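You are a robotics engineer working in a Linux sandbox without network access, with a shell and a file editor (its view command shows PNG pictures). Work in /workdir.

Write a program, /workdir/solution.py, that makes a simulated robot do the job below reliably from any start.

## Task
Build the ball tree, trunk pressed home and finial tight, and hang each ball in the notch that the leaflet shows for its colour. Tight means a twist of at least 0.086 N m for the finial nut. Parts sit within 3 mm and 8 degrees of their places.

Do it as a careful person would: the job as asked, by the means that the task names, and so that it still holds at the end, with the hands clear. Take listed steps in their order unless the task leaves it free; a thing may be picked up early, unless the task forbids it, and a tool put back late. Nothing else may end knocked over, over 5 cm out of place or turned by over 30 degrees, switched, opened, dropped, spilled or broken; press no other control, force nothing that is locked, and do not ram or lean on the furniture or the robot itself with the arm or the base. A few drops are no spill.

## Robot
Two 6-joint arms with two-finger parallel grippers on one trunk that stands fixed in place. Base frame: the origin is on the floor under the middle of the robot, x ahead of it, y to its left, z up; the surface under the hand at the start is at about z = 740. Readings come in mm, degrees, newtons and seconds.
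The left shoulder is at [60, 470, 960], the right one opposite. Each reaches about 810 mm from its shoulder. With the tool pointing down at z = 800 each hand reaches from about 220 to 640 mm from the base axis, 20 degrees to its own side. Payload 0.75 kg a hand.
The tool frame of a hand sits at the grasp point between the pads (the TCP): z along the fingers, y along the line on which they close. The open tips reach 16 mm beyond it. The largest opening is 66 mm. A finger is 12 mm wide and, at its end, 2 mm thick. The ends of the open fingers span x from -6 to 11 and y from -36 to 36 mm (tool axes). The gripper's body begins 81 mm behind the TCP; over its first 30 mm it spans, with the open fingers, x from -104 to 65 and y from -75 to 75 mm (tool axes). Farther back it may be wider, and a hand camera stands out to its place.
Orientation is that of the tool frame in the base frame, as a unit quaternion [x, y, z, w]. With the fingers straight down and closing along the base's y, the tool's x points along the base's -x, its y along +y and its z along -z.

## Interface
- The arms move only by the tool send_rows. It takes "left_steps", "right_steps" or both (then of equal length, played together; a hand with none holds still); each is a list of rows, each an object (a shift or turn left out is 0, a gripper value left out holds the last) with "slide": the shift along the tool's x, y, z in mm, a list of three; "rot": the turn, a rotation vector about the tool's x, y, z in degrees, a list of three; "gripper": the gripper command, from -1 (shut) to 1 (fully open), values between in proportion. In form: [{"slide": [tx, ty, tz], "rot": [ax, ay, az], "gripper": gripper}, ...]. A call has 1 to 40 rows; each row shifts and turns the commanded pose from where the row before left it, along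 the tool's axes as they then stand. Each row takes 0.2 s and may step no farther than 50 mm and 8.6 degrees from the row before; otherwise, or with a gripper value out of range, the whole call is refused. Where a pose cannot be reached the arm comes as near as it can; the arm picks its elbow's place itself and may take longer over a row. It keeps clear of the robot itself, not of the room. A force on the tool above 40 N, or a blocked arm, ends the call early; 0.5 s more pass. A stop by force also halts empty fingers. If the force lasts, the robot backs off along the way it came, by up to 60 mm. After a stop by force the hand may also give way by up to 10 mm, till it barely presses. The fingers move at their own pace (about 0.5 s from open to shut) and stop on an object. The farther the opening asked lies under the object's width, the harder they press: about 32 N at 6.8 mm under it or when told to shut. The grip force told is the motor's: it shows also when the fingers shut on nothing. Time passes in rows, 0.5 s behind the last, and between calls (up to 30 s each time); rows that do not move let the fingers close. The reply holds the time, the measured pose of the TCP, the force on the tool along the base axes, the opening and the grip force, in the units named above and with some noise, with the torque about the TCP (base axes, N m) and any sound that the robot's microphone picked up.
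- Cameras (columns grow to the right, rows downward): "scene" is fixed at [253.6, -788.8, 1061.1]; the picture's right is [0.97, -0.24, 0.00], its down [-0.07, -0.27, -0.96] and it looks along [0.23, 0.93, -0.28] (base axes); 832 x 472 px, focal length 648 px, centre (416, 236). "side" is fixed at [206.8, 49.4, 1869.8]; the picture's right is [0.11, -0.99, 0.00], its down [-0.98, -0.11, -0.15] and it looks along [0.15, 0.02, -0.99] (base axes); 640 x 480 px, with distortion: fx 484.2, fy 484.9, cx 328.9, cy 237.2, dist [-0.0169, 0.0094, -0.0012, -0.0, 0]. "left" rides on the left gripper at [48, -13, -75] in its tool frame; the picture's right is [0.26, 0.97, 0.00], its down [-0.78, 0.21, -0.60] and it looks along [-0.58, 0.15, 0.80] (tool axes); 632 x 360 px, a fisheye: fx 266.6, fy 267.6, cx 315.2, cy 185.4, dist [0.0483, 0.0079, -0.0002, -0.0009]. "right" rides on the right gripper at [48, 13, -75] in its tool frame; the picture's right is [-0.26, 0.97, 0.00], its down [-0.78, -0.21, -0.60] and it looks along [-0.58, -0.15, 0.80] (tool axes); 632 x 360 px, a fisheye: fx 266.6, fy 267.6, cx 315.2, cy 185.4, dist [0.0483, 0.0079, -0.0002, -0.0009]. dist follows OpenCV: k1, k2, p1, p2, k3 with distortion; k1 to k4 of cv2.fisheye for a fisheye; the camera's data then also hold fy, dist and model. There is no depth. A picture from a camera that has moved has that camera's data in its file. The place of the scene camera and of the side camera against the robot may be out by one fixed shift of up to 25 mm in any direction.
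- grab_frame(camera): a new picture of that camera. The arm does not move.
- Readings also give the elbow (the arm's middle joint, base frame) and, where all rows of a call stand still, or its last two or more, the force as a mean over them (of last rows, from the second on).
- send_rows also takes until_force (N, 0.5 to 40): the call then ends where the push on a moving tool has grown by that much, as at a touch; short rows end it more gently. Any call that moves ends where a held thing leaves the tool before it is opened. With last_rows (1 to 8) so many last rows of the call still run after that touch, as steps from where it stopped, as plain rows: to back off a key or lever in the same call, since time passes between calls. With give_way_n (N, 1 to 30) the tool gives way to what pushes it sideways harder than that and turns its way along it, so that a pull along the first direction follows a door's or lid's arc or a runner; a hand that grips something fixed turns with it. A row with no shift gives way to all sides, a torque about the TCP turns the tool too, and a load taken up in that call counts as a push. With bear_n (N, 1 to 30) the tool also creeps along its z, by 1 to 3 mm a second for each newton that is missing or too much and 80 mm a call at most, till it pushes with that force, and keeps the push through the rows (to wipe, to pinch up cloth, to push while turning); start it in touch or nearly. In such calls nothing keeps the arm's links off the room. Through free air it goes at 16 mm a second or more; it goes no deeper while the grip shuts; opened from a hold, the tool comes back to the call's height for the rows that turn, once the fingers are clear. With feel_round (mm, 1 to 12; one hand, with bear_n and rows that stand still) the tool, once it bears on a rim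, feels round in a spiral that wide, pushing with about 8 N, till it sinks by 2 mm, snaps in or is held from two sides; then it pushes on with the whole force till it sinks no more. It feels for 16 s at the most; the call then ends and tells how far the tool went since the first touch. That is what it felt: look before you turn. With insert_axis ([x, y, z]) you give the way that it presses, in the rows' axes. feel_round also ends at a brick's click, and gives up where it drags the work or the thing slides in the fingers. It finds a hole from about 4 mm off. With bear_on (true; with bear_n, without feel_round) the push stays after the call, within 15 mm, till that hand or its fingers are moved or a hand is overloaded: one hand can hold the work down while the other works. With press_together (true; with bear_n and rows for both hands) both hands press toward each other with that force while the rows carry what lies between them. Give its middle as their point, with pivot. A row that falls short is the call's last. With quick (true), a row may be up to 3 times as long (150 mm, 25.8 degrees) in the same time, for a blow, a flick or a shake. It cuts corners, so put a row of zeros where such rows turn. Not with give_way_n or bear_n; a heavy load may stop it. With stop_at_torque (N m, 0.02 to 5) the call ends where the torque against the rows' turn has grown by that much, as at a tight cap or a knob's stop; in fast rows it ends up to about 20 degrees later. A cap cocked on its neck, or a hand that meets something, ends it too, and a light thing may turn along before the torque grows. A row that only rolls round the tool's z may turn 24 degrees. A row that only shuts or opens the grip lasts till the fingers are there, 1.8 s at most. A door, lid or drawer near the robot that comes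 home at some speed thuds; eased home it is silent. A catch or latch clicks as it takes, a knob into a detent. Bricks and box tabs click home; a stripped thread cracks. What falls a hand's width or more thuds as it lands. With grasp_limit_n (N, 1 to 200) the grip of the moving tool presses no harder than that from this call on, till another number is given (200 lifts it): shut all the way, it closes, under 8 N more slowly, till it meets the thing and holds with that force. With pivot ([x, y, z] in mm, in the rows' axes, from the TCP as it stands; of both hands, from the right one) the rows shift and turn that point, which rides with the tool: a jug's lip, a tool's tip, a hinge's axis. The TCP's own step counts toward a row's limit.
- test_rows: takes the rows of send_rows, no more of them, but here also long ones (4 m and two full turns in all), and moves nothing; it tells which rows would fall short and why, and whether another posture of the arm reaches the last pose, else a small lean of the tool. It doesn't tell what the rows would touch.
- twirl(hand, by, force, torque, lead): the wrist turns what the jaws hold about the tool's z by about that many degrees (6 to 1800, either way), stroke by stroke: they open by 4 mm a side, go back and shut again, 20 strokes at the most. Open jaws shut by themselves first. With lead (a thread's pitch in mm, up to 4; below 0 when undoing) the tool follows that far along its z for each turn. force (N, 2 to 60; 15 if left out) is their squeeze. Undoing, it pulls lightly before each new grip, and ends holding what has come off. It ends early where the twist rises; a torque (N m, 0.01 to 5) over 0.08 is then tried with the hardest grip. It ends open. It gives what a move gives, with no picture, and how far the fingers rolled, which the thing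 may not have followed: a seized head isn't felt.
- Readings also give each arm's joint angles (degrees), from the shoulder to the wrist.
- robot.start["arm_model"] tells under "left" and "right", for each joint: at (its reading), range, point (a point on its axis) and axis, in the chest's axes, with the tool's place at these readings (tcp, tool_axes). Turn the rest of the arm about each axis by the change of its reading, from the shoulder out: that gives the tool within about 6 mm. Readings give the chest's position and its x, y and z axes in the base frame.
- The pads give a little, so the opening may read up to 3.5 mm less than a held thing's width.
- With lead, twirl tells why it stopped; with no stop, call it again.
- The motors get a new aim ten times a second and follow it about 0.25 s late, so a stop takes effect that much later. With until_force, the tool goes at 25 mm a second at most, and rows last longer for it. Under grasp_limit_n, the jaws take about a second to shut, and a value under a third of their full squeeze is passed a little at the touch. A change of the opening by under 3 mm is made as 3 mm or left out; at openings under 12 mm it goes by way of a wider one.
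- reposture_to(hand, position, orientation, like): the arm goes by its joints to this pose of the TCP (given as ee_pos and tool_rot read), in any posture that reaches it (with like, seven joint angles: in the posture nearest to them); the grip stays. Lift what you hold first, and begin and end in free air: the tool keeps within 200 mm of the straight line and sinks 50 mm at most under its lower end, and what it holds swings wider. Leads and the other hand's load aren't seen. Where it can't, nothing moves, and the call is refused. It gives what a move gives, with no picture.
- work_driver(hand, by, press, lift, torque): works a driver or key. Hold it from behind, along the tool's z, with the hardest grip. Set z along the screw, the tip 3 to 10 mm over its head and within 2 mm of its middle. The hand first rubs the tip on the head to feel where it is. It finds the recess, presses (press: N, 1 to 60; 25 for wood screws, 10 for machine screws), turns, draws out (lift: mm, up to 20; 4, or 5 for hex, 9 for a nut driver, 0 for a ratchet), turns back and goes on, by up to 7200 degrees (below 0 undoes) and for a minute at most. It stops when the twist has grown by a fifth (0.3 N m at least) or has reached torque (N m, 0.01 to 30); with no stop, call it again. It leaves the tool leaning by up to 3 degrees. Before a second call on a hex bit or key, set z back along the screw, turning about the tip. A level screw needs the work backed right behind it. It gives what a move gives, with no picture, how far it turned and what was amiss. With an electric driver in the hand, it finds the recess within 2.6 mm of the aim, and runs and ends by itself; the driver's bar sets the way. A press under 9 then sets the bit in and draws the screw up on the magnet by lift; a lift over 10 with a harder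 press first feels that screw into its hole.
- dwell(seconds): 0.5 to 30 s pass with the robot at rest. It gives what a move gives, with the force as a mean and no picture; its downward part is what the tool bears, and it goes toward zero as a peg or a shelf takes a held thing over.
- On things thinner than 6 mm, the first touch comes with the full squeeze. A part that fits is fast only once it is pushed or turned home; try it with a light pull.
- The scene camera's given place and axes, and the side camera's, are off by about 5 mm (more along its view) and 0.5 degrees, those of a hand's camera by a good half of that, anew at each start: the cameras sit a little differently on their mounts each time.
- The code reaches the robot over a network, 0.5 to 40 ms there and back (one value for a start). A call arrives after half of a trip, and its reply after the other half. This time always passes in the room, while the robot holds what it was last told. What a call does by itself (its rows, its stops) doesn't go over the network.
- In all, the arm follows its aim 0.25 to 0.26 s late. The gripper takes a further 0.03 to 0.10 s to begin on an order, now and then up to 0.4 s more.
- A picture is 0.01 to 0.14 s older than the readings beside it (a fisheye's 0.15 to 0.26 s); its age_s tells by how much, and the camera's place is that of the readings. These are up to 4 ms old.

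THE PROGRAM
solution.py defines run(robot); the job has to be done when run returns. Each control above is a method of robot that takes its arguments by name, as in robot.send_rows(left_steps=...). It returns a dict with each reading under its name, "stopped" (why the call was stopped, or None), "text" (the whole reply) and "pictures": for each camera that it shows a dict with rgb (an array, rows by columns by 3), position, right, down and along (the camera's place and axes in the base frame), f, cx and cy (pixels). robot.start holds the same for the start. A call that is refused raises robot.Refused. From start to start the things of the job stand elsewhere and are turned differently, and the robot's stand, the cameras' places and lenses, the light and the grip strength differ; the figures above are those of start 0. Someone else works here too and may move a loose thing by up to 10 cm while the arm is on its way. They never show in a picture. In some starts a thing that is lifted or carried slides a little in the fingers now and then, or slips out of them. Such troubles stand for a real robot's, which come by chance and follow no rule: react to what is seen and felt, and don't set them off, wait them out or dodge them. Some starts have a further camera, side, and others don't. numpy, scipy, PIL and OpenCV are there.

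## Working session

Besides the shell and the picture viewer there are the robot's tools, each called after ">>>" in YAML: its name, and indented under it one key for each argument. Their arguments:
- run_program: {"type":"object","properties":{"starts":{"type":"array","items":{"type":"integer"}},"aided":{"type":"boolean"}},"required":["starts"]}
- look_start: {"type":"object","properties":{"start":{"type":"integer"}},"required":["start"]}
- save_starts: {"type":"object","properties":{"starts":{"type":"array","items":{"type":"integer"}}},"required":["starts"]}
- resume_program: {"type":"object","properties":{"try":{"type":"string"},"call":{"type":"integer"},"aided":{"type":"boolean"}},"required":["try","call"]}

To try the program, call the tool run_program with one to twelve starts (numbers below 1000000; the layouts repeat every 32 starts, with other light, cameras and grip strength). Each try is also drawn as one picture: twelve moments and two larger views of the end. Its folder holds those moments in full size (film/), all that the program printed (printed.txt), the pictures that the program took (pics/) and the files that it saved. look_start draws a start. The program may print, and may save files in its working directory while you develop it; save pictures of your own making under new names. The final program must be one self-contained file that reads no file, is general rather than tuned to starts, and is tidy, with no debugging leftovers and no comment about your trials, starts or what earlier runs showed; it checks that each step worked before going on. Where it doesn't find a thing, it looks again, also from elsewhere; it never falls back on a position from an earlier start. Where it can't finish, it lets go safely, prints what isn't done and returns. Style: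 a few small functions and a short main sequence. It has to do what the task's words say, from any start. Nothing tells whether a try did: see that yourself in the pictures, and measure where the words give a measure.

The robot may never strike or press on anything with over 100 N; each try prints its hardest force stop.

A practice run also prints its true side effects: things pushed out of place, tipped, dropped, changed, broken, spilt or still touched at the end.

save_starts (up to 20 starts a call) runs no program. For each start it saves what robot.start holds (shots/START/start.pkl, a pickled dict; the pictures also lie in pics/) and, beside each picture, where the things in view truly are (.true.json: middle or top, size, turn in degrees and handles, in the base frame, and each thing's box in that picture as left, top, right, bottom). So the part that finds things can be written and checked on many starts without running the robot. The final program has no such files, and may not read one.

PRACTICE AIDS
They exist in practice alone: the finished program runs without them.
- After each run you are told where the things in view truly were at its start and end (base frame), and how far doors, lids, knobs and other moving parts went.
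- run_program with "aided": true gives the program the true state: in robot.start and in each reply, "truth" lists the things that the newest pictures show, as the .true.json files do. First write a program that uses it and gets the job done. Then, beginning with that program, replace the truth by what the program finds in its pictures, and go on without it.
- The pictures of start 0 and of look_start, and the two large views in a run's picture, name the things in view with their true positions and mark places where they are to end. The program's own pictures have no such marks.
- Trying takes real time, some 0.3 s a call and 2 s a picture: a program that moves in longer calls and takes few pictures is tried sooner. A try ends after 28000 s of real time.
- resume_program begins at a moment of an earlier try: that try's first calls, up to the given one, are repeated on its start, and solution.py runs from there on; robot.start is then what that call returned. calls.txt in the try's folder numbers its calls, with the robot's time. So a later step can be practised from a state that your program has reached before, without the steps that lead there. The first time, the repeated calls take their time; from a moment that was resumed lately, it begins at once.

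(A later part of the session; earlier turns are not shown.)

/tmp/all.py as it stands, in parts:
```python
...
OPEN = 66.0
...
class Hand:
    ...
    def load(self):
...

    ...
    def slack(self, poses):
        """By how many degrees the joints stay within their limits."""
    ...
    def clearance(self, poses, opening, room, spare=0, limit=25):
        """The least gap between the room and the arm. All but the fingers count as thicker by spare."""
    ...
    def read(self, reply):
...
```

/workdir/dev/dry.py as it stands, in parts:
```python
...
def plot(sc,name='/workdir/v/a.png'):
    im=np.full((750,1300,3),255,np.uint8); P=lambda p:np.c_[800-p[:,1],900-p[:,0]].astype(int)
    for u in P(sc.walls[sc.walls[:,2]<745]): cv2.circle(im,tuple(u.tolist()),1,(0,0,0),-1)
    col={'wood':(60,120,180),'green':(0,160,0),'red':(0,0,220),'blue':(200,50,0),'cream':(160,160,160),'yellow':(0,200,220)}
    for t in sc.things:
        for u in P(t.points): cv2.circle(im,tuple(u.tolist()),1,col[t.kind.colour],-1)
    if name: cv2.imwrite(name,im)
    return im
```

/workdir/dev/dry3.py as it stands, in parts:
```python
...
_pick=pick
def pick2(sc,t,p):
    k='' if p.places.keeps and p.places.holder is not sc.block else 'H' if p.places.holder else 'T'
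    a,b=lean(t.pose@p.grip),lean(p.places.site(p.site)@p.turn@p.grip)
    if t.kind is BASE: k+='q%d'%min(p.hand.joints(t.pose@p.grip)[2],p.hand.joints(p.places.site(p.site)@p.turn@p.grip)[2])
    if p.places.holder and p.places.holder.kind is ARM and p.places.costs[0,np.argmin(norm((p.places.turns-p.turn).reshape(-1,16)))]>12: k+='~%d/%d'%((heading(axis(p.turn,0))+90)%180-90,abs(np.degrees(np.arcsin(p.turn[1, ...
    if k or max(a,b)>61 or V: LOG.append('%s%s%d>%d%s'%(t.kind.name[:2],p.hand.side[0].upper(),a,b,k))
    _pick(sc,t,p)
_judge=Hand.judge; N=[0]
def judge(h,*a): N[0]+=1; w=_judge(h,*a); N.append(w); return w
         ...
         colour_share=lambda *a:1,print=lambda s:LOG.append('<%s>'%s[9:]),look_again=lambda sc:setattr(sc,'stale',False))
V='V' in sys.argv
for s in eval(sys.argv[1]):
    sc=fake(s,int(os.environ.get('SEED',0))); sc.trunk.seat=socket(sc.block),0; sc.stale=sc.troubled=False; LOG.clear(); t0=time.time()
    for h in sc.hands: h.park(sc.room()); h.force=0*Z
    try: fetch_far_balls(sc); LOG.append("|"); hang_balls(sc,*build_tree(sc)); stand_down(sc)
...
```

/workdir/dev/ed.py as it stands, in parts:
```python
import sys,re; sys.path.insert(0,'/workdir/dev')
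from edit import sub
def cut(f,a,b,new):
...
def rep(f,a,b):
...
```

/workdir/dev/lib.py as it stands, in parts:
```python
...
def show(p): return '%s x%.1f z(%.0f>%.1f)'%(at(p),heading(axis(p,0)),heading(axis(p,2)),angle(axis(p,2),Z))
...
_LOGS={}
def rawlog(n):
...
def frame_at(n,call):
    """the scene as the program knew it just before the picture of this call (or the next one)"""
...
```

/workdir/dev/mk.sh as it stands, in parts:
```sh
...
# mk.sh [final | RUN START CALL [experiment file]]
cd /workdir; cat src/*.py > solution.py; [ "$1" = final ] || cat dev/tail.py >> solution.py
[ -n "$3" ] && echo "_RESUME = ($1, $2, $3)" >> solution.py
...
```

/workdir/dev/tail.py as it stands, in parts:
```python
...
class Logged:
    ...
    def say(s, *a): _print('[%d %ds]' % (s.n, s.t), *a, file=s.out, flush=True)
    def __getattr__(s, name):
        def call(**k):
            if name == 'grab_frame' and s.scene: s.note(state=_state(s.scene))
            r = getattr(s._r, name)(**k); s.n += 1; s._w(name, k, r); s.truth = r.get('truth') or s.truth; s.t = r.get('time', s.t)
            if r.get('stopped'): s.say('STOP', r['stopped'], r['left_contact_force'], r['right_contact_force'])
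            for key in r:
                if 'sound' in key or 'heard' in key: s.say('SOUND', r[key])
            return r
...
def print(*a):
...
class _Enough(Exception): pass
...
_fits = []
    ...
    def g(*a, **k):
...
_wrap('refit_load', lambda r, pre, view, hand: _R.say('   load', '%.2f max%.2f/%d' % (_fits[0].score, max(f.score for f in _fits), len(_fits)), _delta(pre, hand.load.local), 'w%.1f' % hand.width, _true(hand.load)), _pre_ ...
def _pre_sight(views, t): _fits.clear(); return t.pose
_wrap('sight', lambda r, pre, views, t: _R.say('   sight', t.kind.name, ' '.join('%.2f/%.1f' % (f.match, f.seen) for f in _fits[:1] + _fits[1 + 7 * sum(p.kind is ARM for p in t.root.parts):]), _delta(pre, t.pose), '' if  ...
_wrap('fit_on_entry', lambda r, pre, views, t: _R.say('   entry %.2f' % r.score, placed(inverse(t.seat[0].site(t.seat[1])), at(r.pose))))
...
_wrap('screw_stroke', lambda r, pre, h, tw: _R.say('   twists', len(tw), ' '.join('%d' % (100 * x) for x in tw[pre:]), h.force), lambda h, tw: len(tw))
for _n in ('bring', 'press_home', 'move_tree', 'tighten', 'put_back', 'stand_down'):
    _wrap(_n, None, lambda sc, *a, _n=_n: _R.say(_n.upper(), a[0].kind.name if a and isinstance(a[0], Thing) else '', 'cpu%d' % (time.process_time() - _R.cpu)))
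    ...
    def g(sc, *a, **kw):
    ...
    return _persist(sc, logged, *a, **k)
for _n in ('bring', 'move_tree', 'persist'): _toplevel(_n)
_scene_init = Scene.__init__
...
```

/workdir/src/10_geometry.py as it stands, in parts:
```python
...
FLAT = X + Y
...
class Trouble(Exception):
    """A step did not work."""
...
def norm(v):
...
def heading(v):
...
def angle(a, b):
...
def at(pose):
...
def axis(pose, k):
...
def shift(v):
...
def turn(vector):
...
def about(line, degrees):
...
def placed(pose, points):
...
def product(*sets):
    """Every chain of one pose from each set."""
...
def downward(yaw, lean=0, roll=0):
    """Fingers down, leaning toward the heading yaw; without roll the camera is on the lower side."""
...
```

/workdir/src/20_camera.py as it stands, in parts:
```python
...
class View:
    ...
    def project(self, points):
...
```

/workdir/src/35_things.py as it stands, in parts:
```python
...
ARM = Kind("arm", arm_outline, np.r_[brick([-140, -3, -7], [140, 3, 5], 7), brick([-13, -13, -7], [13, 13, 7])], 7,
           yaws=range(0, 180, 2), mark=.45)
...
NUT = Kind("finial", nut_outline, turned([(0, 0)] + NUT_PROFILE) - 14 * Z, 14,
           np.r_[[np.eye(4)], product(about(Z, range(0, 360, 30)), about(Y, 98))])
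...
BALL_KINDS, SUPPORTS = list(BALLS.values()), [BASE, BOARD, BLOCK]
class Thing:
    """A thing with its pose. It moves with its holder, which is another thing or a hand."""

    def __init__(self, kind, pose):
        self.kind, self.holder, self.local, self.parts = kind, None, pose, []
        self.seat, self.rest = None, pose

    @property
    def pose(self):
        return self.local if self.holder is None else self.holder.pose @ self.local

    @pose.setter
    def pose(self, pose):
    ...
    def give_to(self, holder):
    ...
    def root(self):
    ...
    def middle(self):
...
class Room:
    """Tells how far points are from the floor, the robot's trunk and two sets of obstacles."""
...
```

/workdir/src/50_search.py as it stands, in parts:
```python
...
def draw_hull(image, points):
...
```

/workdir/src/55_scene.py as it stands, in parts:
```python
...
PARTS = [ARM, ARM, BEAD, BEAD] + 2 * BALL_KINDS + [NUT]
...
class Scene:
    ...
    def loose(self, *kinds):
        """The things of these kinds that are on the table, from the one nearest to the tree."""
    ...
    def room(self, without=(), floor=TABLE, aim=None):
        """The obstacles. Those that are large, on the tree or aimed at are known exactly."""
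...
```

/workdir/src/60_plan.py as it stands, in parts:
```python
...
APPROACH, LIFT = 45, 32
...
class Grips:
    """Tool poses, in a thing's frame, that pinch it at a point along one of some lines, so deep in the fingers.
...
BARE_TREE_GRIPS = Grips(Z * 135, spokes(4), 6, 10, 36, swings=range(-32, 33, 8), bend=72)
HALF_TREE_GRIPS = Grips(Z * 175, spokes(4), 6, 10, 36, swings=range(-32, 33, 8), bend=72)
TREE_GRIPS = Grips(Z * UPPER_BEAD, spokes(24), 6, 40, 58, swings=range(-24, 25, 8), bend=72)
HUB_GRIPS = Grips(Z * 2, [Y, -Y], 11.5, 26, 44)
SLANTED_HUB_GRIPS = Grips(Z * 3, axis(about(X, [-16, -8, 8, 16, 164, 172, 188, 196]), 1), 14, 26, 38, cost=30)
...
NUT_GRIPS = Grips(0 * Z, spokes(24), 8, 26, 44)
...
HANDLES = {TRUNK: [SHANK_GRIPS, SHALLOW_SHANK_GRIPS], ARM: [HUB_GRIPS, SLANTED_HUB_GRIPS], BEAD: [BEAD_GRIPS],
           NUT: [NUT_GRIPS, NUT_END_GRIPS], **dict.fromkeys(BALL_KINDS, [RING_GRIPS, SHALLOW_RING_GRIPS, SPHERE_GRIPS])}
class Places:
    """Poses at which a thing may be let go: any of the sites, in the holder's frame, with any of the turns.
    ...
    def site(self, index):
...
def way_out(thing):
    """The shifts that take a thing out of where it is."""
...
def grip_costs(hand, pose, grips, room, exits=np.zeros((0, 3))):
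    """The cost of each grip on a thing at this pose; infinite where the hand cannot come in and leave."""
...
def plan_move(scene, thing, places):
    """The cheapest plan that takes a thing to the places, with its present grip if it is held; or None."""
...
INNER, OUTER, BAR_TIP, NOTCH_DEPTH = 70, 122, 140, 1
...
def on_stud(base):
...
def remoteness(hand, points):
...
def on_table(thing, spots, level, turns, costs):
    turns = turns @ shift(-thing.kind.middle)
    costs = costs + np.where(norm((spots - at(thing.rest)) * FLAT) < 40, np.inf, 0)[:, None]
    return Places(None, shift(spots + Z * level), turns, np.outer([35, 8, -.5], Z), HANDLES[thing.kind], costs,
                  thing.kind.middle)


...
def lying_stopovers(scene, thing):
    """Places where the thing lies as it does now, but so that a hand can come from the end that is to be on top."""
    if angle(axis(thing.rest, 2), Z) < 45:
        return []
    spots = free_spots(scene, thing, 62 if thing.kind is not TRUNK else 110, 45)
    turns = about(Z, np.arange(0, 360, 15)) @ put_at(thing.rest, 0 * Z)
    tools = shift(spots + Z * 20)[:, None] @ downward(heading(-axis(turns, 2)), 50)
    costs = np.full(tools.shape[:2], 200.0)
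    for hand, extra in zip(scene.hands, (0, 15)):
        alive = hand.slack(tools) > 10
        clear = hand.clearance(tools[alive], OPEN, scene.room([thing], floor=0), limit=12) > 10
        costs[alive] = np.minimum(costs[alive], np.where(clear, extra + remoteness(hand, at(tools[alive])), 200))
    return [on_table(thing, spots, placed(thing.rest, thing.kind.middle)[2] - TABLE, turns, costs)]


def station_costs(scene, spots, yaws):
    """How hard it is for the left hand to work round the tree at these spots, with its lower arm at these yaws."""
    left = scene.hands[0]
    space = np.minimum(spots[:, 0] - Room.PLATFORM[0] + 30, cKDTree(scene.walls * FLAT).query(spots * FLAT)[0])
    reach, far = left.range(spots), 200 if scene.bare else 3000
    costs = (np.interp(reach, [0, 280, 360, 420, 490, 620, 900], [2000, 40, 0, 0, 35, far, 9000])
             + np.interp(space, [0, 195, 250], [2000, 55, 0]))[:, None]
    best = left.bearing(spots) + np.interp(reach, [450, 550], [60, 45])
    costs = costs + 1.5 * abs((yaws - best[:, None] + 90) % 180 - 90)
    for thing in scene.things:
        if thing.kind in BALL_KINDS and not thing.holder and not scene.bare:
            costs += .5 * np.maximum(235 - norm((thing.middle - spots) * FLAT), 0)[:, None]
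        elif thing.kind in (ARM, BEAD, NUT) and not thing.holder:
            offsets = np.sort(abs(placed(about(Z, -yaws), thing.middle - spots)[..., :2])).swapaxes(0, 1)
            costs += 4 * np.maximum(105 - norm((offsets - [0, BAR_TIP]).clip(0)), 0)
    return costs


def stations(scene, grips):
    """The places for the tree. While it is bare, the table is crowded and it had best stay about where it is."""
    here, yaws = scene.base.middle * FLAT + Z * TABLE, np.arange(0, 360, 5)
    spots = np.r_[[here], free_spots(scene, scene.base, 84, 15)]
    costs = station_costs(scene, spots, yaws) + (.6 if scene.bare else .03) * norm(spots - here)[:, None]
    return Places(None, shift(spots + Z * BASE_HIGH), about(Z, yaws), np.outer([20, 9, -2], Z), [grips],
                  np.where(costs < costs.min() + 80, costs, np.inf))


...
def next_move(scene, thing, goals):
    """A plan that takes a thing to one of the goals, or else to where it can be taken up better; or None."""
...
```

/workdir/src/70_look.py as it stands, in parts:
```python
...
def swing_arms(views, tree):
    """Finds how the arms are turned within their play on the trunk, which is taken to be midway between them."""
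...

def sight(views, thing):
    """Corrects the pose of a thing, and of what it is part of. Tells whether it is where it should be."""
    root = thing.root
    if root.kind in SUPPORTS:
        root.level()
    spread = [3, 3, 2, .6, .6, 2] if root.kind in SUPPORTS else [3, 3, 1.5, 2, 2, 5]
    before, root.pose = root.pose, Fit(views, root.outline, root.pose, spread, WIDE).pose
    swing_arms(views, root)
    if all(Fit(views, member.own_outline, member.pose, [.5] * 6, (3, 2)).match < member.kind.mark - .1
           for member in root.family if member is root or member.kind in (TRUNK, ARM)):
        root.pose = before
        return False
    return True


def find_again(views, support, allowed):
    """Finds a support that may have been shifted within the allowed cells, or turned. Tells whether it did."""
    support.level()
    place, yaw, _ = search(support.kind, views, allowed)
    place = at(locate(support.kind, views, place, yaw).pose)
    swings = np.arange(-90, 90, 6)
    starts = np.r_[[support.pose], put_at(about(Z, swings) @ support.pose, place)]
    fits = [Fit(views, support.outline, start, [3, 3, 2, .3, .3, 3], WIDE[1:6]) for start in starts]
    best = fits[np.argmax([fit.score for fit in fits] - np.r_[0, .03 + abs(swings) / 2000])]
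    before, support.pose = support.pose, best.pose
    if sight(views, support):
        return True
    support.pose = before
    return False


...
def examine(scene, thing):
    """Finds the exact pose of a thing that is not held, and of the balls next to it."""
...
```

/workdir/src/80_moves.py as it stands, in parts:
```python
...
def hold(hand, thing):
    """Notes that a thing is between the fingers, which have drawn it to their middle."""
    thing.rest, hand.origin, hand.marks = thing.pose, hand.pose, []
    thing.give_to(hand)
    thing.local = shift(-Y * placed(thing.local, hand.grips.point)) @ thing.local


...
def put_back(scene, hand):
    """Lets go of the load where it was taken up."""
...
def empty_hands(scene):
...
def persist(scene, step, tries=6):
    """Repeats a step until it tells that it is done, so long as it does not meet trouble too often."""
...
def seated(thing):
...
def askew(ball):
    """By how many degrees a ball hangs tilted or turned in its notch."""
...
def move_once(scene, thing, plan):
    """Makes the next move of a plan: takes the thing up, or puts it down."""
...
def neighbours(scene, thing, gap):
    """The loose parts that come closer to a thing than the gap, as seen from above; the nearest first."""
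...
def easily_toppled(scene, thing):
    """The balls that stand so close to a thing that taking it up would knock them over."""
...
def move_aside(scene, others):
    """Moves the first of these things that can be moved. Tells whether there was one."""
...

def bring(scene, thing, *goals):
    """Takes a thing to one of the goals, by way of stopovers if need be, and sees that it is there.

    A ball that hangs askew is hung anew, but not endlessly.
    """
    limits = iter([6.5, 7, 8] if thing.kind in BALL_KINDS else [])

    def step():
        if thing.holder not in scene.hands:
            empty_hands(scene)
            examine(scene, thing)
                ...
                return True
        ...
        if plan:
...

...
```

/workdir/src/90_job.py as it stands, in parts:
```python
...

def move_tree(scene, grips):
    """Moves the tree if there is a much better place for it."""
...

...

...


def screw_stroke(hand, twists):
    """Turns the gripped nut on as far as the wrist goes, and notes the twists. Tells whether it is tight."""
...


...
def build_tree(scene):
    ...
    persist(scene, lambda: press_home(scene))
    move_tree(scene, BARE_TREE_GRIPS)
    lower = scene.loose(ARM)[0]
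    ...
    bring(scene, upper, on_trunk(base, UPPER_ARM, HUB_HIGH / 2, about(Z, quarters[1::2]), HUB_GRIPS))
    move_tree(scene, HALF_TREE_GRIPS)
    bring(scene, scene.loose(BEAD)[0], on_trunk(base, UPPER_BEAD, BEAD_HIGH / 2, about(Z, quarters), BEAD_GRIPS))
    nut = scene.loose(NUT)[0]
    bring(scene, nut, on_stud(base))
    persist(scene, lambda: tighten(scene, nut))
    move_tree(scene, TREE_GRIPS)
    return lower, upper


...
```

```bash
cd /workdir; python - <<'E'
import sys; sys.path.insert(0,'dev')
from ed import *
rep('70_look.py','''def sight(views, thing):
    """Corrects the pose of a thing, and of what it is part of. Tells whether it is where it should be."""''',
'''def sight(views, thing, swing=False):
    """Corrects the pose of a thing, and of what it is part of. Tells whether it is where it should be.

    The swing of the tree's arms needs views from several sides: an arm seen end on does not show it.
    """''')
rep('70_look.py','''    swing_arms(views, root)
    if all(''','''    if swing:
        swing_arms(views, root)
    if all(''')
rep('70_look.py','    if sight(views, support):','    if sight(views, support, swing=True):')
rep('35_things.py','''    """A thing with its pose. It moves with its holder, which is another thing or a hand."""''',
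'''    """A thing with its pose. It moves with its holder, which is another thing or a hand.

    Its rest is where it last lay, and its berth is how far the tree has to keep from it there.
    """''')
rep('35_things.py','self.seat, self.rest = None, pose','self.seat, self.rest, self.berth = None, pose, 0')
rep('80_moves.py','thing.rest, hand.origin, hand.marks = thing.pose, hand.pose, []','thing.rest, thing.berth, hand.origin, hand.marks = thing.pose, 0, hand.pose, []')
rep('60_plan.py','''HUB_GRIPS = Grips(Z * 2,''','''# By the number of parts on the base. A tree whose top bead is loose cannot be carried.
CARRYING_GRIPS = {1: BARE_TREE_GRIPS, 2: HALF_TREE_GRIPS, 3: HALF_TREE_GRIPS, 4: HALF_TREE_GRIPS, 6: TREE_GRIPS}
HUB_GRIPS = Grips(Z * 2,''')
cut('60_plan.py','''    for thing in scene.things:
        if thing.kind in BALL_KINDS and not thing.holder and not scene.bare:''','def stations(','''    for thing in scene.loose(*PARTS):
        distances = norm((thing.middle - spots) * FLAT)[:, None]
        costs += 5 * np.maximum(thing.berth - distances, 0)
        if thing.kind not in BALL_KINDS:
            gripper = thing.middle + X * max(Room.PLATFORM[0] + 105 - thing.middle[0], 0)
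            offsets = np.sort(abs(placed(about(Z, -yaws), gripper - spots)[..., :2])).swapaxes(0, 1)
            costs += 4 * np.maximum(105 - norm((offsets - [0, BAR_TIP]).clip(0)), 0)
        elif not scene.bare:
            costs += .5 * np.maximum(235 - distances, 0)
    return costs


''')
rep('60_plan.py','def stations(scene, grips):','def stations(scene):')
rep('60_plan.py','''np.outer([20, 9, -2], Z), [grips],
                  np.where(''','''np.outer([20, 9, -2], Z),
                  [CARRYING_GRIPS[len(scene.base.parts)]], np.where(''')
cut('90_job.py','def move_tree(','def screw_stroke','')
cut('80_moves.py','def bring(',None,'''def move_tree(scene):
    """Moves the tree if there is a much better place for it."""
    base = scene.base

    def step():
        if not base.holder:
            examine(scene, base)
        places = stations(scene)
        if not base.holder:
            now = station_costs(scene, base.middle[None], heading(axis(base.pose, 0))[None])
            if now < places.costs.min() + 25:
                return True
        plan = plan_move(scene, base, places)
        if not plan:
            raise Trouble("there is no place for the tree")
        move_once(scene, base, plan)
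        return not base.holder and (examine(scene, base) or True)

    persist(scene, step)


def make_room(scene, thing):
    """Moves what keeps the hands from a thing: its neighbours if that will do, or else the tree."""
    near, cleared = neighbours(scene, thing, 150), copy.copy(scene)
    cleared.things = [other for other in scene.things if other not in near]
    if next_move(cleared, thing, []) and move_aside(scene, near):
        return
    distance = norm((thing.middle - scene.base.middle) * FLAT)
    if not thing.holder and distance < 330 and len(scene.base.parts) in CARRYING_GRIPS:
        thing.berth = distance + 70
        move_tree(scene)
    raise Trouble("the hands cannot get at the %s" % thing.kind.name)


def work_on(scene, thing, goals, done):
    """Moves a thing toward one of the goals, by way of stopovers if need be, until a close look shows it done."""
    def step():
        if thing.holder not in scene.hands:
            empty_hands(scene)
            examine(scene, thing)
            if done():
                return True
            if move_aside(scene, easily_toppled(scene, thing)):
                return False
        if plan := next_move(scene, thing, goals):
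            move_once(scene, thing, plan)
        elif thing.holder in scene.hands:
            put_back(scene, thing.holder)
        else:
            make_room(scene, thing)

    persist(scene, step)


def make_ready(scene, thing, goal):
    """Sees to it that a thing lies so that one move takes it to its goal."""
    work_on(scene, thing, [goal], lambda: plan_move(scene, thing, goal))


def bring(scene, thing, *goals):
    """Takes a thing to one of the goals. A ball that hangs askew is hung anew, but not endlessly."""
    limits = iter([6.5, 7, 8] if thing.kind in BALL_KINDS else [])
    work_on(scene, thing, goals,
            lambda: seated(thing) and thing.seat[0] in goals and askew(thing) < next(limits, np.inf))
    if thing.kind not in BALL_KINDS:
        yaw = heading(axis(thing.local, 0)) if thing.kind is ARM else 90 * round(heading(axis(thing.local, 0)) / 90)
        thing.local = thing.seat[0].sites[0] @ about(Z, yaw)
''')
rep('90_job.py','move_tree(scene, BARE_TREE_GRIPS)','move_tree(scene)')
rep('90_job.py','''    move_tree(scene, HALF_TREE_GRIPS)
''','''    move_tree(scene)
    nut = scene.loose(NUT)[0]
    make_ready(scene, nut, on_stud(base))
''')
rep('90_job.py','''    nut = scene.loose(NUT)[0]
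    bring(scene, nut, on_stud(base))''','''    bring(scene, nut, on_stud(base))''')
s=open('src/90_job.py').read().replace('move_tree(scene, TREE_GRIPS)','move_tree(scene)'); open('src/90_job.py','w').write(s)
s=open('dev/tail.py').read()
s=s.replace("def _pre_sight(views, t):","def _pre_sight(views, t, **k):").replace("lambda r, pre, views, t: _R.say('   sight', t.kind.name, ' '.join('%.2f/%.1f' % (f.match, f.seen) for f in _fits[:1] + _fits[1 + 7 * sum(p.kind is ARM for p in t.root.parts):])","lambda r, pre, views, t, swing=False: _R.say('   sight', t.kind.name, ' '.join('%.2f/%.1f' % (f.match, f.seen) for f in _fits[:1] + _fits[1 + swing * 7 * sum(p.kind is ARM for p in t.root.parts):])")
s=s.replace("for _n in ('bring', 'press_home',","for _n in ('bring', 'make_ready', 'make_room', 'press_home',").replace("for _n in ('bring', 'move_tree', 'persist')","for _n in ('bring', 'make_ready', 'move_tree', 'persist')")
open('dev/tail.py','w').write(s)
E
dev/mk.sh; grep -n "def fake" -A22 dev/dry.py
cat > dev/x2.py <<'E'
import sys,re; sys.path.insert(0,'/workdir/dev')
from lib import *
for run,st,calls in ((35,4,[1324,1345,1366,1387]),(38,38,[1272,1085,1147]),(38,50,[1404]),(38,53,[1080,1135,1190]),(35,17,[1006]),(35,3,[1547])):
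    L=rawlog((run,st)); fr=[]; i=0
    for n,k,r in L[1:]:
        if n=='note': continue
        i+=1
        if n=='grab_frame': fr.append(i)
    for c in calls:
        V=[]
        for f in fr[fr.index(c)-2:fr.index(c)+1]:
            sc,v=frame_at((run,st),f); h=v.hand
            if not h.load: continue
            for m in h.load.family: draw_hull(v.hidden,v.project(m.points))
            V.append(v)
        def dy():
            return [round((heading(axis(a.pose,0))-[t for t in v.truth if 'notched' in t['name'] and abs(t['centre'][2]-at(a.pose)[2])<10][0]['yaw']+45)%90-45,1) for a in sc.base.parts if a.kind is ARM]
        a=dy(); p=sc.base.pose; ok=sight(V,sc.base); print(run,st,c,len(V),np.array(a),np.array(dy()),at(sc.base.pose)-at(p),ok)
    import lib; lib._LOGS.clear()
E
python dev/x2.py
```

```text
2271 solution.py
4:def fake(s,seed=0):
5-    rng=np.random.default_rng(s+100*seed); rb=Stub(); rb.start=START; sc=Scene.__new__(Scene); sc.hands=[Hand(rb,h) for h in SHOULDER]; sc.things=T=true_things(TRUTH0[str(s)]); sc.lost=set()
6-    sc.base,sc.board,sc.block,sc.trunk=[[t for t in T if t.kind is k][0] for k in (BASE,BOARD,BLOCK,TRUNK)]; sc.trunk.give_to(sc.block)
7-    b=sc.board.middle; x0=min(b[0]-165,min(t.middle[0] for t in T)-18); lx=max(b[0]+200,max(t.middle[0] for t in T if t.middle[1]<b[1]+260)+70)
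8-    top=(GRID[...,0]>x0)&(GRID[...,0]<x0+700)&(GRID[...,1]>b[1]-380)&(GRID[...,1]<b[1]+860)&~((GRID[...,0]>lx)&(GRID[...,1]<b[1]+170))
9-    top=top.astype(np.uint8); border=cv2.morphologyEx(top,cv2.MORPH_GRADIENT,np.ones((4,4)))*(GRID[...,0]>x0+10)*(GRID[...,1]>b[1]-370)
10-    feet=GRID[::3,::3][border[::3,::3]>0]; sc.walls=np.concatenate([feet+(Z+.4*X)*h for h in range(0,420,10)]); sc.top=top>0
11-    for t in T:
12-        if t.kind in BALL_KINDS and t.tilt>45:
13-            c=t.middle*FLAT+Z*761; R0=put_at(t.pose,0*Z); O=Room([u.points for u in T if u is not t],floor=0); best=-99
14-            for i in range(40):
15-                p=t.kind.posed(c,about(Z,rng.uniform(0,360))@R0); g=O.distance(placed(p,RING_POINTS)).min()
16-                if g>best: best=g; t.pose=p
17-                if g>-3: break
18-    return sc
19-def lean(p): return angle(axis(p,2),-Z)
20-def apply(sc,t,p):
21-    pick=t.pose@p.grip; t.give_to(None); pl=p.places; t.pose=shift(-placed(put_at(pl.site(p.site),0*Z),pl.entry[-1]))@p.path[-1]@inverse(p.grip)
22-    return '%s%d>%d'%(p.hand.side[0],lean(pick),lean(p.path[-1]))
23-def why(sc,t):
24-    print('   WHY',t.kind.name,t.middle,show(t.pose),'ranges',[int(h.range(t.middle)) for h in sc.hands],'near',[(u.kind.name[:5],int(cKDTree(u.points).query(t.points)[0].min())) for u in sorted([u for u in sc.things if u is not t],key=lambda u:cKDTree(u.points).query(t.points)[0].min())[:4]],'wall',int(cKDTree(sc.walls).query(t.middle)[0]))
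25-    for h in sc.hands:
26-        for g in HANDLES[t.kind]:
35 4 1324 3 [0.7 0.7] [0.2 0.2] [ 0.  -1.   0.1] True
35 4 1345 3 [5.6 6.4] [4.5 5.2] [0.3 1.  0. ] True
35 4 1366 3 [5.5 6.7] [6.5 7.7] [-0.3 -0.   0. ] True
35 4 1387 3 [12.6  9.3] [10.6  7.2] [ 0.3  1.  -0.1] True
38 38 1272 3 [0.6 0.8] [0.9 1.1] [0.9 1.3 0.8] True
38 38 1085 3 [0.6 0.9] [0.4 0.8] [ 0.2 -0.6 -0.1] True
38 38 1147 3 [0.2 0.8] [0.3 0.8] [-0.4  0.3 -0.8] True
38 50 1404 3 [-1.1 -0.8] [-1.5 -1.2] [-0.4  0.1  0.7] True
38 53 1080 3 [ 1.  -0.4] [ 0.5 -0.9] [ 1.9 -3.6  0.5] True
38 53 1135 3 [-0.1 -0.5] [-0.1 -0.5] [-0.   0.   0.2] True
38 53 1190 3 [ 0.5 -0.7] [ 0.8 -0.4] [0.4 0.3 0. ] True
35 17 1006 3 [-0.1 -0. ] [0.2 0.2] [-0.5 -0.1 -1.7] True
35 3 1547 3 [-0.9 -0.2] [0.  0.8] [-1.6 -1.6 -2.9] True
```

```bash
cd /workdir; python - <<'E'
s=open('dev/dry3.py').read()
s=s.replace("    for h in sc.hands: h.park","    for t in sc.things:\n        if not t.holder: t.pose=t.rest=shift(X*float(os.environ.get('DX',0)))@t.pose\n    for h in sc.hands: h.park")
s=s.replace("V='V' in sys.argv","_mr=make_room\ndef mr(sc,t): LOG.append('ROOM'); _mr(sc,t)\nG.update(make_room=mr)\nV='V' in sys.argv")
open('dev/dry3.py','w').write(s)
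E
export OMP_NUM_THREADS=1 OPENBLAS_NUM_THREADS=1
(DX=-8 python dev/dry3.py "[22]+list(range(0,15))" > /tmp/d1.txt 2>&1 &) ; DX=-8 python dev/dry3.py "[k for k in range(15,32) if k!=22]" > /tmp/d2.txt 2>&1; sleep 60; cat /tmp/d1.txt /tmp/d2.txt | cut -c1-260
```

```text
Still running in the background as job /tmp/bash_jobs.1000/0fcbcb421a56 (pid 32171).
```

```bash
cd /workdir; cat /tmp/d1.txt /tmp/d2.txt | cut -c1-280
```

```text
22 | baL0>0Tq88 arL8>8T baL0>0Tq93 ROOM baL0>0Tq78 <the hands cannot get at the finial.> fiL37>44T reR0>0H yeR0>0H peek 64s
0 blL39>39T yeL46>46T | baL8>8Tq76 baL16>16Tq78 fiL0>0T fiL37>44T way6/196 way-0/69 fiL4>15T way-2/65 baL0>0Tq77 reR15>15T reR42>41H way2/71 crL22>22T crL41>55H crR61>48H yeR37>37T 85s
1 blL40>40T | baL16>16Tq74 arL8>8T baL8>8Tq77 fiL8>8T fiL37>44T reR22>22H peek reR0>0H blL16>26~0/10 yeR39>38H yeR49>46H peek 68s
2 yeL26>26H | baL0>0Tq89 baL0>0Tq84 ROOM reL0>0H fiL30>30T fiL37>44T baL0>0Tq106 reR0>0H blL7>7H blL2>2T blL42>53H crR0>0H crR7>7H 121s
3 | baL32>32Tq68 baL32>32Tq65 fiL0>0T fiL0>0T fiL37>44T baL0>0Tq78 blR0>0T blR0>0T way6/198 yeR0>0T 64s
4 | baL0>0Tq82 baL0>0Tq86 fiL30>51T fiL22>37T blR7>7H crR37>37T crL38>55H 47s
5 | baL0>0Tq94 baL0>0Tq80 fiL37>44T baL0>0Tq80 way-0/65 blR39>63H peek crR0>0H yeR38>46H 31s
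6 blL33>33H | baL15>15Tq80 baL0>0Tq90 fiL30>51T fiL0>15T fiL0>0T reR29>29T crL58>39~0/0 yeR0>0H 49s
7 | baL24>24Tq73 baL24>24Tq79 fiL0>0T fiL45>36T way2/66 fiL14>30T way0/70 reR21>21T way1/74 way2/110 crR0>0T yeR0>0T 72s
8 | baL0>0Tq96 baL0>0Tq92 fiL30>51T fiL4>15T blL41>28~5/1 peek 24s
9 | baL16>16Tq77 baL8>8Tq80 fiL30>51T fiL0>15T reR30>53~0/19 way-2/83 peek crR0>0H reR39>41H peek blR36>49~0/9 yeR36>44~0/10 55s
10 | baL8>8Tq77 baL8>8Tq81 fiL30>51T fiL8>7T reL2>2T reL34>61H way2/89 55s
11 | baL0>0Tq106 baL0>0Tq102 fiL37>44T fiL4>15T yeL39>37~0/9 peek 33s
12 yeR43>43T | baL16>16Tq75 arL8>8T baL16>16Tq72 fiL37>44T fiL0>15T reR0>0H way2/65 crR0>0H yeR42>53H 55s
13 | baL0>0Tq94 baL0>0Tq90 fiL0>0T fiL37>44T ROOM blR16>16H reR34>34T reR42>53H reR0>0H blL40>17~0/10 peek crR2>2T crR51>46H 76s
14 | baL0>0Tq82 baL0>0Tq88 fiL37>44T fiL7>15T blL39>17~0/10 crR44>54H yeR49>48H 34s
15 yeL30>30H | baL0>0Tq98 baL0>0Tq92 fiL16>16T fiL45>36T fiL4>15T blR0>0H crR31>62H 67s
16 | baL23>23Tq76 baL8>8Tq78 fiL37>44T fiL0>15T fiL0>0T baL8>8Tq79 way2/89 blR15>15H crL46>27~0/0 yeR38>46H peek 39s
17 | baL0>0Tq87 baL0>0Tq82 fiL52>52T fiL45>36T reR7>7T peek peek crR5>5T crR43>46H yeR0>0T 59s
18 yeL30>30H | baL7>7Tq80 baL8>8Tq76 fiL15>15T fiL37>44T fiL0>15T reR30>30H peek 56s
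19 yeL33>33T | baL31>31Tq67 baL23>23Tq73 fiL16>16T fiL0>0T fiL45>36T reR0>0T blR0>0T crR21>21T yeR0>0T 85s
20 | baL0>0Tq103 baL0>0Tq99 fiL0>0T fiL30>51T blR7>7H 33s
21 | baL31>31Tq68 baL32>32Tq68 fiL10>10T fiL0>0T fiL0>0T fiL0>0T fiL0>0T fiL0>0T fiL0>0T fiL0>0T fiL0>0T fiL0>0T fiL0>0T fiL0>0T FAILED no way to go on was found 29s
23 | baL16>16Tq75 baL8>8Tq78 fiL0>0T fiL37>44T fiL4>15T reR0>0T blR42>55T blR31>31T blL38>56H crR2>2T crR49>46H 85s
24 reR40>40H | baL0>0Tq87 baL0>0Tq82 fiL0>0T fiL0>0T fiL45>36T fiL4>15T reR21>21T blR41>55H blL41>37~0/10 peek 64s
25 | baL8>8Tq82 baL8>8Tq78 fiL7>7T fiL0>0T fiL52>37T peek reR0>0T crL13>13T crL55>50H way2/63 yeR0>0T yeR0>0T 81s
26 reL30>30H | baL0>0Tq97 baL0>0Tq82 fiL30>51T fiL0>15T fiL0>0T blR33>54H crR0>0H yeR0>0H 80s
27 | baL16>16Tq71 baL8>8Tq79 fiL0>0T fiL37>44T way-1/84 blR0>0H yeR29>29T yeL42>62H 66s
28 | baL0>0Tq96 baL0>0Tq91 fiL37>44T fiL4>15T blR16>16T blR16>16T 56s
29 yeL30>30H | baL0>0Tq81 baL0>0Tq89 fiL0>0T fiL45>36T reR30>30H blR0>0H crR0>0H crR0>0H 64s
30 | baL0>0Tq83 baL0>0Tq86 fiL30>51T fiL6>22T way-2/67 reR33>33H way2/89 blR0>0H crR7>7H way1/65 47s
31 | baL0>0Tq96 baL0>0Tq92 fiL7>7T fiL37>44T fiL0>15T way-2/109 baL0>0Tq102 way2/74 blR36>36T crR16>16T peek crR0>0H 43s
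```

```bash
cd /workdir; cat > /tmp/p.py <<'E'
s=open('/workdir/dev/dry3.py').read()
s=s.replace("    _pick(sc,t,p)\n","""    if t.kind is NUT:
        e=p.places.site(p.site)@p.turn; print('NUT',show(t.pose),'->',show(e),'cost %.0f place %.0f min %.0f'%(p.cost,p.places.costs[p.site,np.argmin(norm((p.places.turns-p.turn).reshape(-1,16)))],p.places.costs.min()), 'good',(p.places.costs<199).sum(), 'base',show(sc.base.pose))
    _pick(sc,t,p)
""")
exec(s)
E
DX=-8 python /tmp/p.py "[21]" | cut -c1-220; DX=-8 python /tmp/p.py "[19]" | cut -c1-220
```

```text
NUT [261.8 414.  753.5] x-59.0 z(121>98.0) -> [315.  145.  753.5] x-179.0 z(1>98.0) cost 40 place 1 min 1 good 135 base [480. 265. 768.] x-150.0 z(0>0.0)
NUT [315.  145.  753.5] x-179.0 z(1>98.0) -> [315.  100.  753.5] x-164.0 z(16>98.0) cost 14 place 5 min 5 good 132 base [480. 265. 768.] x-150.0 z(0>0.0)
NUT [315.  100.  753.5] x-164.0 z(16>98.0) -> [315.  145.  753.5] x-89.0 z(91>98.0) cost 9 place 1 min 1 good 134 base [480. 265. 768.] x-150.0 z(0>0.0)
NUT [315.  145.  753.5] x-179.0 z(1>98.0) -> [315.  100.  753.5] x-164.0 z(16>98.0) cost 14 place 5 min 5 good 132 base [480. 265. 768.] x-150.0 z(0>0.0)
NUT [315.  100.  753.5] x-164.0 z(16>98.0) -> [315.  145.  753.5] x-89.0 z(91>98.0) cost 9 place 1 min 1 good 134 base [480. 265. 768.] x-150.0 z(0>0.0)
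NUT [315.  145.  753.5] x-179.0 z(1>98.0) -> [315.  100.  753.5] x-164.0 z(16>98.0) cost 14 place 5 min 5 good 132 base [480. 265. 768.] x-150.0 z(0>0.0)
NUT [315.  100.  753.5] x-164.0 z(16>98.0) -> [315.  145.  753.5] x-89.0 z(91>98.0) cost 9 place 1 min 1 good 134 base [480. 265. 768.] x-150.0 z(0>0.0)
NUT [315.  145.  753.5] x-179.0 z(1>98.0) -> [315.  100.  753.5] x-164.0 z(16>98.0) cost 14 place 5 min 5 good 132 base [480. 265. 768.] x-150.0 z(0>0.0)
NUT [315.  100.  753.5] x-164.0 z(16>98.0) -> [315.  145.  753.5] x-89.0 z(91>98.0) cost 9 place 1 min 1 good 134 base [480. 265. 768.] x-150.0 z(0>0.0)
NUT [315.  145.  753.5] x-179.0 z(1>98.0) -> [315.  100.  753.5] x-164.0 z(16>98.0) cost 14 place 5 min 5 good 132 base [480. 265. 768.] x-150.0 z(0>0.0)
NUT [315.  100.  753.5] x-164.0 z(16>98.0) -> [315.  145.  753.5] x-89.0 z(91>98.0) cost 9 place 1 min 1 good 134 base [480. 265. 768.] x-150.0 z(0>0.0)
NUT [315.  145.  753.5] x-179.0 z(1>98.0) -> [315.  100.  753.5] x-164.0 z(16>98.0) cost 14 place 5 min 5 good 132 base [480. 265. 768.] x-150.0 z(0>0.0)
21 | baL31>31Tq68 baL32>32Tq68 fiL10>10T fiL0>0T fiL0>0T fiL0>0T fiL0>0T fiL0>0T fiL0>0T fiL0>0T fiL0>0T fiL0>0T fiL0>0T fiL0>0T FAILED no way to go on was found 22s
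NUT [679.8 415.4 753.5] x76.0 z(-104>98.0) -> [360.  550.  753.5] x91.0 z(-89>98.0) cost 93 place 9 min 9 good 116 base [480. 385. 768.] x-130.0 z(0>0.0)
NUT [360.  550.  753.5] x91.0 z(-89>98.0) -> [585.  640.  753.5] x-14.0 z(166>98.0) cost 36 place 20 min 15 good 115 base [480. 385. 768.] x-130.0 z(0>0.0)
NUT [585.  640.  753.5] x1.0 z(-179>98.0) -> [480. 640. 754.] x135.0 z(135>16.0) cost 79 place 21 min 3 good 44472 base [480. 385. 768.] x-130.0 z(0>0.0)
NUT [480. 610. 754.] x-15.0 z(-15>16.0) -> [480. 385. 975.] x117.5 z(0>0.0) cost 11 place 0 min 0 good 48 base [480. 385. 768.] x-130.0 z(0>0.0)
19 yeL33>33T | baL31>31Tq67 baL23>23Tq73 fiL16>16T fiL0>0T fiL45>36T reR0>0T blR0>0T crR21>21T yeR0>0T 63s
```

```bash
cd /workdir; cat > /tmp/p.py <<'E'
s=open('/workdir/dev/dry3.py').read()
s=s.replace("    _pick(sc,t,p)\n","""    if t.kind is NUT and p.places.holder is None and abs(p.turn[2,2])<.5 and norm(t.middle-at(t.rest))<1:
        h=sc.hands[0]; g=NUT_GRIPS; room=sc.room(aim=t); print('NUT',show(t.pose))
        tools=t.pose@g.poses; c=grip_costs(h,t.pose,g,room,way_out(t))
        ok=(abs(axis(tools,1)[:,2])<.14)&(angle(axis(tools,2),-axis(t.pose,2))<64)&(angle(axis(tools,2),-Z)<62)
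        for u,cc in zip(tools[ok],c[ok]):
            backs=u@shift(np.outer([0,15,30,45],-Z)); print('  lean %2.0f x%4.0f'%(angle(axis(u,2),-Z),heading(axis(u,0))),'slack',h.slack(backs).round(),'clear',h.clearance(backs,g.opening,room,3,12).round(),cc)
        CNT.append(1)
        if len(CNT)>2: sys.exit()
    _pick(sc,t,p)
""")
CNT=[]
exec(s)
E
DX=-8 python /tmp/p.py "[21]" | cut -c1-220 | tail -24; DX=-8 python /tmp/p.py "[19]" | cut -c1-220 | sed -n 12,24p
```

```text
  lean 53 x -59 slack [11. 10. 10. 10.] clear [-52. -52. -52. -52.] inf
  lean 60 x -59 slack [14. 13. 13. 13.] clear [-53. -53. -53. -52.] inf
  lean 60 x 121 slack [13. 10.  6.  2.] clear [-53. -53. -52. -52.] inf
  lean 53 x 121 slack [ 9.  5.  1. -3.] clear [-52. -52. -52. -52.] inf
  lean 45 x 121 slack [ 3. -1. -6. -8.] clear [-51. -41. -45. -51.] inf
  lean 38 x 121 slack [-5. -9. -2.  5.] clear [-30. -31. -34. -30.] inf
NUT [315.  145.  753.5] x-179.0 z(1>98.0)
  lean 38 x-179 slack [20. 20. 20. 20.] clear [  5.   2. -10. -18.] inf
  lean 45 x-179 slack [15. 15. 14. 14.] clear [-9.  2. -0. -9.] inf
  lean 53 x-179 slack [10.  9.  8.  7.] clear [-30. -21. -12. -24.] inf
  lean 60 x-179 slack [ 4.  3.  1. -0.] clear [-51. -44. -36. -29.] inf
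  lean 60 x   1 slack [5. 4. 2. 0.] clear [-11.  -3. -10. -22.] inf
  lean 53 x   1 slack [10. 10.  9.  8.] clear [  2.   3. -10. -23.] inf
  lean 45 x   1 slack [15. 15. 15. 15.] clear [  3.   7.  -4. -11.] inf
  lean 38 x   1 slack [20. 21. 21. 21.] clear [  3.  -1. -12. -17.] inf
NUT [315.  100.  753.5] x-164.0 z(16>98.0)
  lean 38 x-164 slack [19. 20. 20. 21.] clear [ 5.  7. -3. -5.] inf
  lean 45 x-164 slack [15. 15. 15. 15.] clear [-9.  2.  5. -0.] inf
  lean 53 x-164 slack [10. 10. 10. 10.] clear [-30. -21. -12. -21.] inf
  lean 60 x-164 slack [5. 5. 4. 3.] clear [-51. -44. -36. -29.] inf
  lean 60 x  16 slack [6. 6. 5. 4.] clear [-11.  -3.  -8. -22.] inf
  lean 53 x  16 slack [11. 11. 11. 10.] clear [  2.   8.  -6. -19.] inf
  lean 45 x  16 slack [15. 16. 16. 16.] clear [ 3. 10.  2. -2.] inf
  lean 38 x  16 slack [20. 20. 21. 21.] clear [ 3.  7. -4. -6.] inf
  lean 45 x  91 slack [38. 39. 41. 43.] clear [-9.  2. 10. 12.] inf
  lean 53 x  91 slack [33. 35. 36. 37.] clear [-30. -21. -12.  -3.] inf
  lean 60 x  91 slack [28. 30. 31. 32.] clear [-51. -44. -36. -29.] inf
  lean 60 x -89 slack [5. 7. 8. 9.] clear [-11. -18. -26. -16.] inf
  lean 53 x -89 slack [ 9. 11. 12. 14.] clear [  2.  -9. -21. -26.] inf
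  lean 45 x -89 slack [14. 16. 18. 19.] clear [  3.  -5. -17. -19.] inf
  lean 38 x -89 slack [21. 23. 25. 26.] clear [-12. -14. -11. -14.] inf
19 yeL33>33T | baL31>31Tq67 baL23>23Tq73 fiL16>16T fiL0>0T fiL45>36T reR0>0T blR0>0T crR21>21T yeR0>0T 64s
```

```bash
cd /workdir; python - <<'E'
import sys; sys.path.insert(0,'dev')
from ed import *
rep('60_plan.py','''    turns = turns @ shift(-thing.kind.middle)
    costs = costs + np.where(norm((spots - at(thing.rest)) * FLAT) < 40, np.inf, 0)[:, None]
    return Places(None, shift(spots + Z * level), turns, np.outer([35, 8, -.5], Z), HANDLES[thing.kind], costs,
                  thing.kind.middle)
''','''    """Places at these spots, but not where the thing is, and less gladly where it has been."""
    here, *before = (norm((spots - place) * FLAT) < 40 for place in [at(thing.rest)] + thing.stops)
    costs = costs + np.where(here, np.inf, 60 * sum(before))[:, None]
    return Places(None, shift(spots + Z * level), turns @ shift(-thing.kind.middle), np.outer([35, 8, -.5], Z),
                  HANDLES[thing.kind], costs, thing.kind.middle)
''')
cut('60_plan.py','''    tools = shift(spots + Z * 20)[:, None] @ downward(''','''    return [on_table(thing, spots, placed''','''    ways = product(shift(spots + Z * 20), downward(heading(-axis(turns, 2)), (38, 50)),
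                   shift(np.outer([0, APPROACH / 2, APPROACH], -Z))).reshape(len(spots), len(turns), 6, 4, 4)
    costs = np.full(ways.shape[:2], 200.0)
    for hand, extra in zip(scene.hands, (0, 15)):
        good = hand.slack(ways).min(-1) > 7
        good[good] = hand.clearance(ways[good], OPEN, scene.room([thing], floor=0), limit=12).min(-1) > 10
        costs[good] = np.minimum(costs[good], extra + remoteness(hand, at(ways[good][:, 0])))
''')
rep('35_things.py','''    Its rest is where it last lay, and its berth is how far the tree has to keep from it there.''','''    Its rest is where it last lay, and its berth is how far the tree has to keep from it there. Its stops are the
    places from which it has been taken.''')
rep('35_things.py','self.seat, self.rest, self.berth = None, pose, 0','self.seat, self.rest, self.berth, self.stops = None, pose, 0, []')
rep('80_moves.py','''    thing.give_to(hand)
    thing.local = shift(-Y''','''    thing.stops.append(at(thing.rest))
    thing.give_to(hand)
    thing.local = shift(-Y''')
E
dev/mk.sh; export OMP_NUM_THREADS=1 OPENBLAS_NUM_THREADS=1
(DX=-8 python dev/dry3.py "[21,19,24,25]" > /tmp/d1.txt 2>&1 &) ; DX=-8 python dev/dry3.py "[3,7,23,2]" > /tmp/d2.txt 2>&1; sleep 20; cat /tmp/d1.txt /tmp/d2.txt | cut -c1-260
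```

```text
2275 solution.py
21 | baL31>31Tq68 baL32>32Tq68 fiL10>10T fiL45>36T way-2/68 fiL4>15T way-1/65 reR14>14T blR7>7T yeR7>7T yeR0>0T peek 79s
19 yeL33>33T | baL31>31Tq67 baL23>23Tq73 fiL23>23T fiL45>36T fiL4>15T reR0>0T blR0>0T crR21>21T yeR0>0T 70s
24 reR40>40H | baL0>0Tq87 baL0>0Tq82 fiL0>0T fiL45>36T reR21>21T blR41>55H blL41>37~0/10 peek 56s
25 | baL8>8Tq82 baL8>8Tq78 fiL7>7T fiL45>36T fiL11>22T peek reR0>0T crL13>13T crL55>50H way2/63 yeR0>0T yeR0>0T 88s
3 | baL32>32Tq68 baL32>32Tq65 fiL0>0T fiL37>44T baL0>0Tq78 blR0>0T blR0>0T way6/198 yeR0>0T 60s
7 | baL24>24Tq73 baL24>24Tq79 fiL0>0T fiL45>36T fiL8>7T reR21>21T way1/74 way2/110 crR0>0T yeR0>0T 52s
23 | baL16>16Tq75 baL8>8Tq78 fiL0>0T fiL37>44T fiL4>15T reR0>0T blR42>55T blR31>31T blL53>40H crR2>2T crR49>46H 72s
2 yeL26>26H | baL0>0Tq89 baL0>0Tq84 ROOM reL0>0H fiL30>30T fiL37>44T baL0>0Tq106 reR0>0H blL7>7H blL2>2T blL49>48H crR0>0H crR7>7H 146s
```

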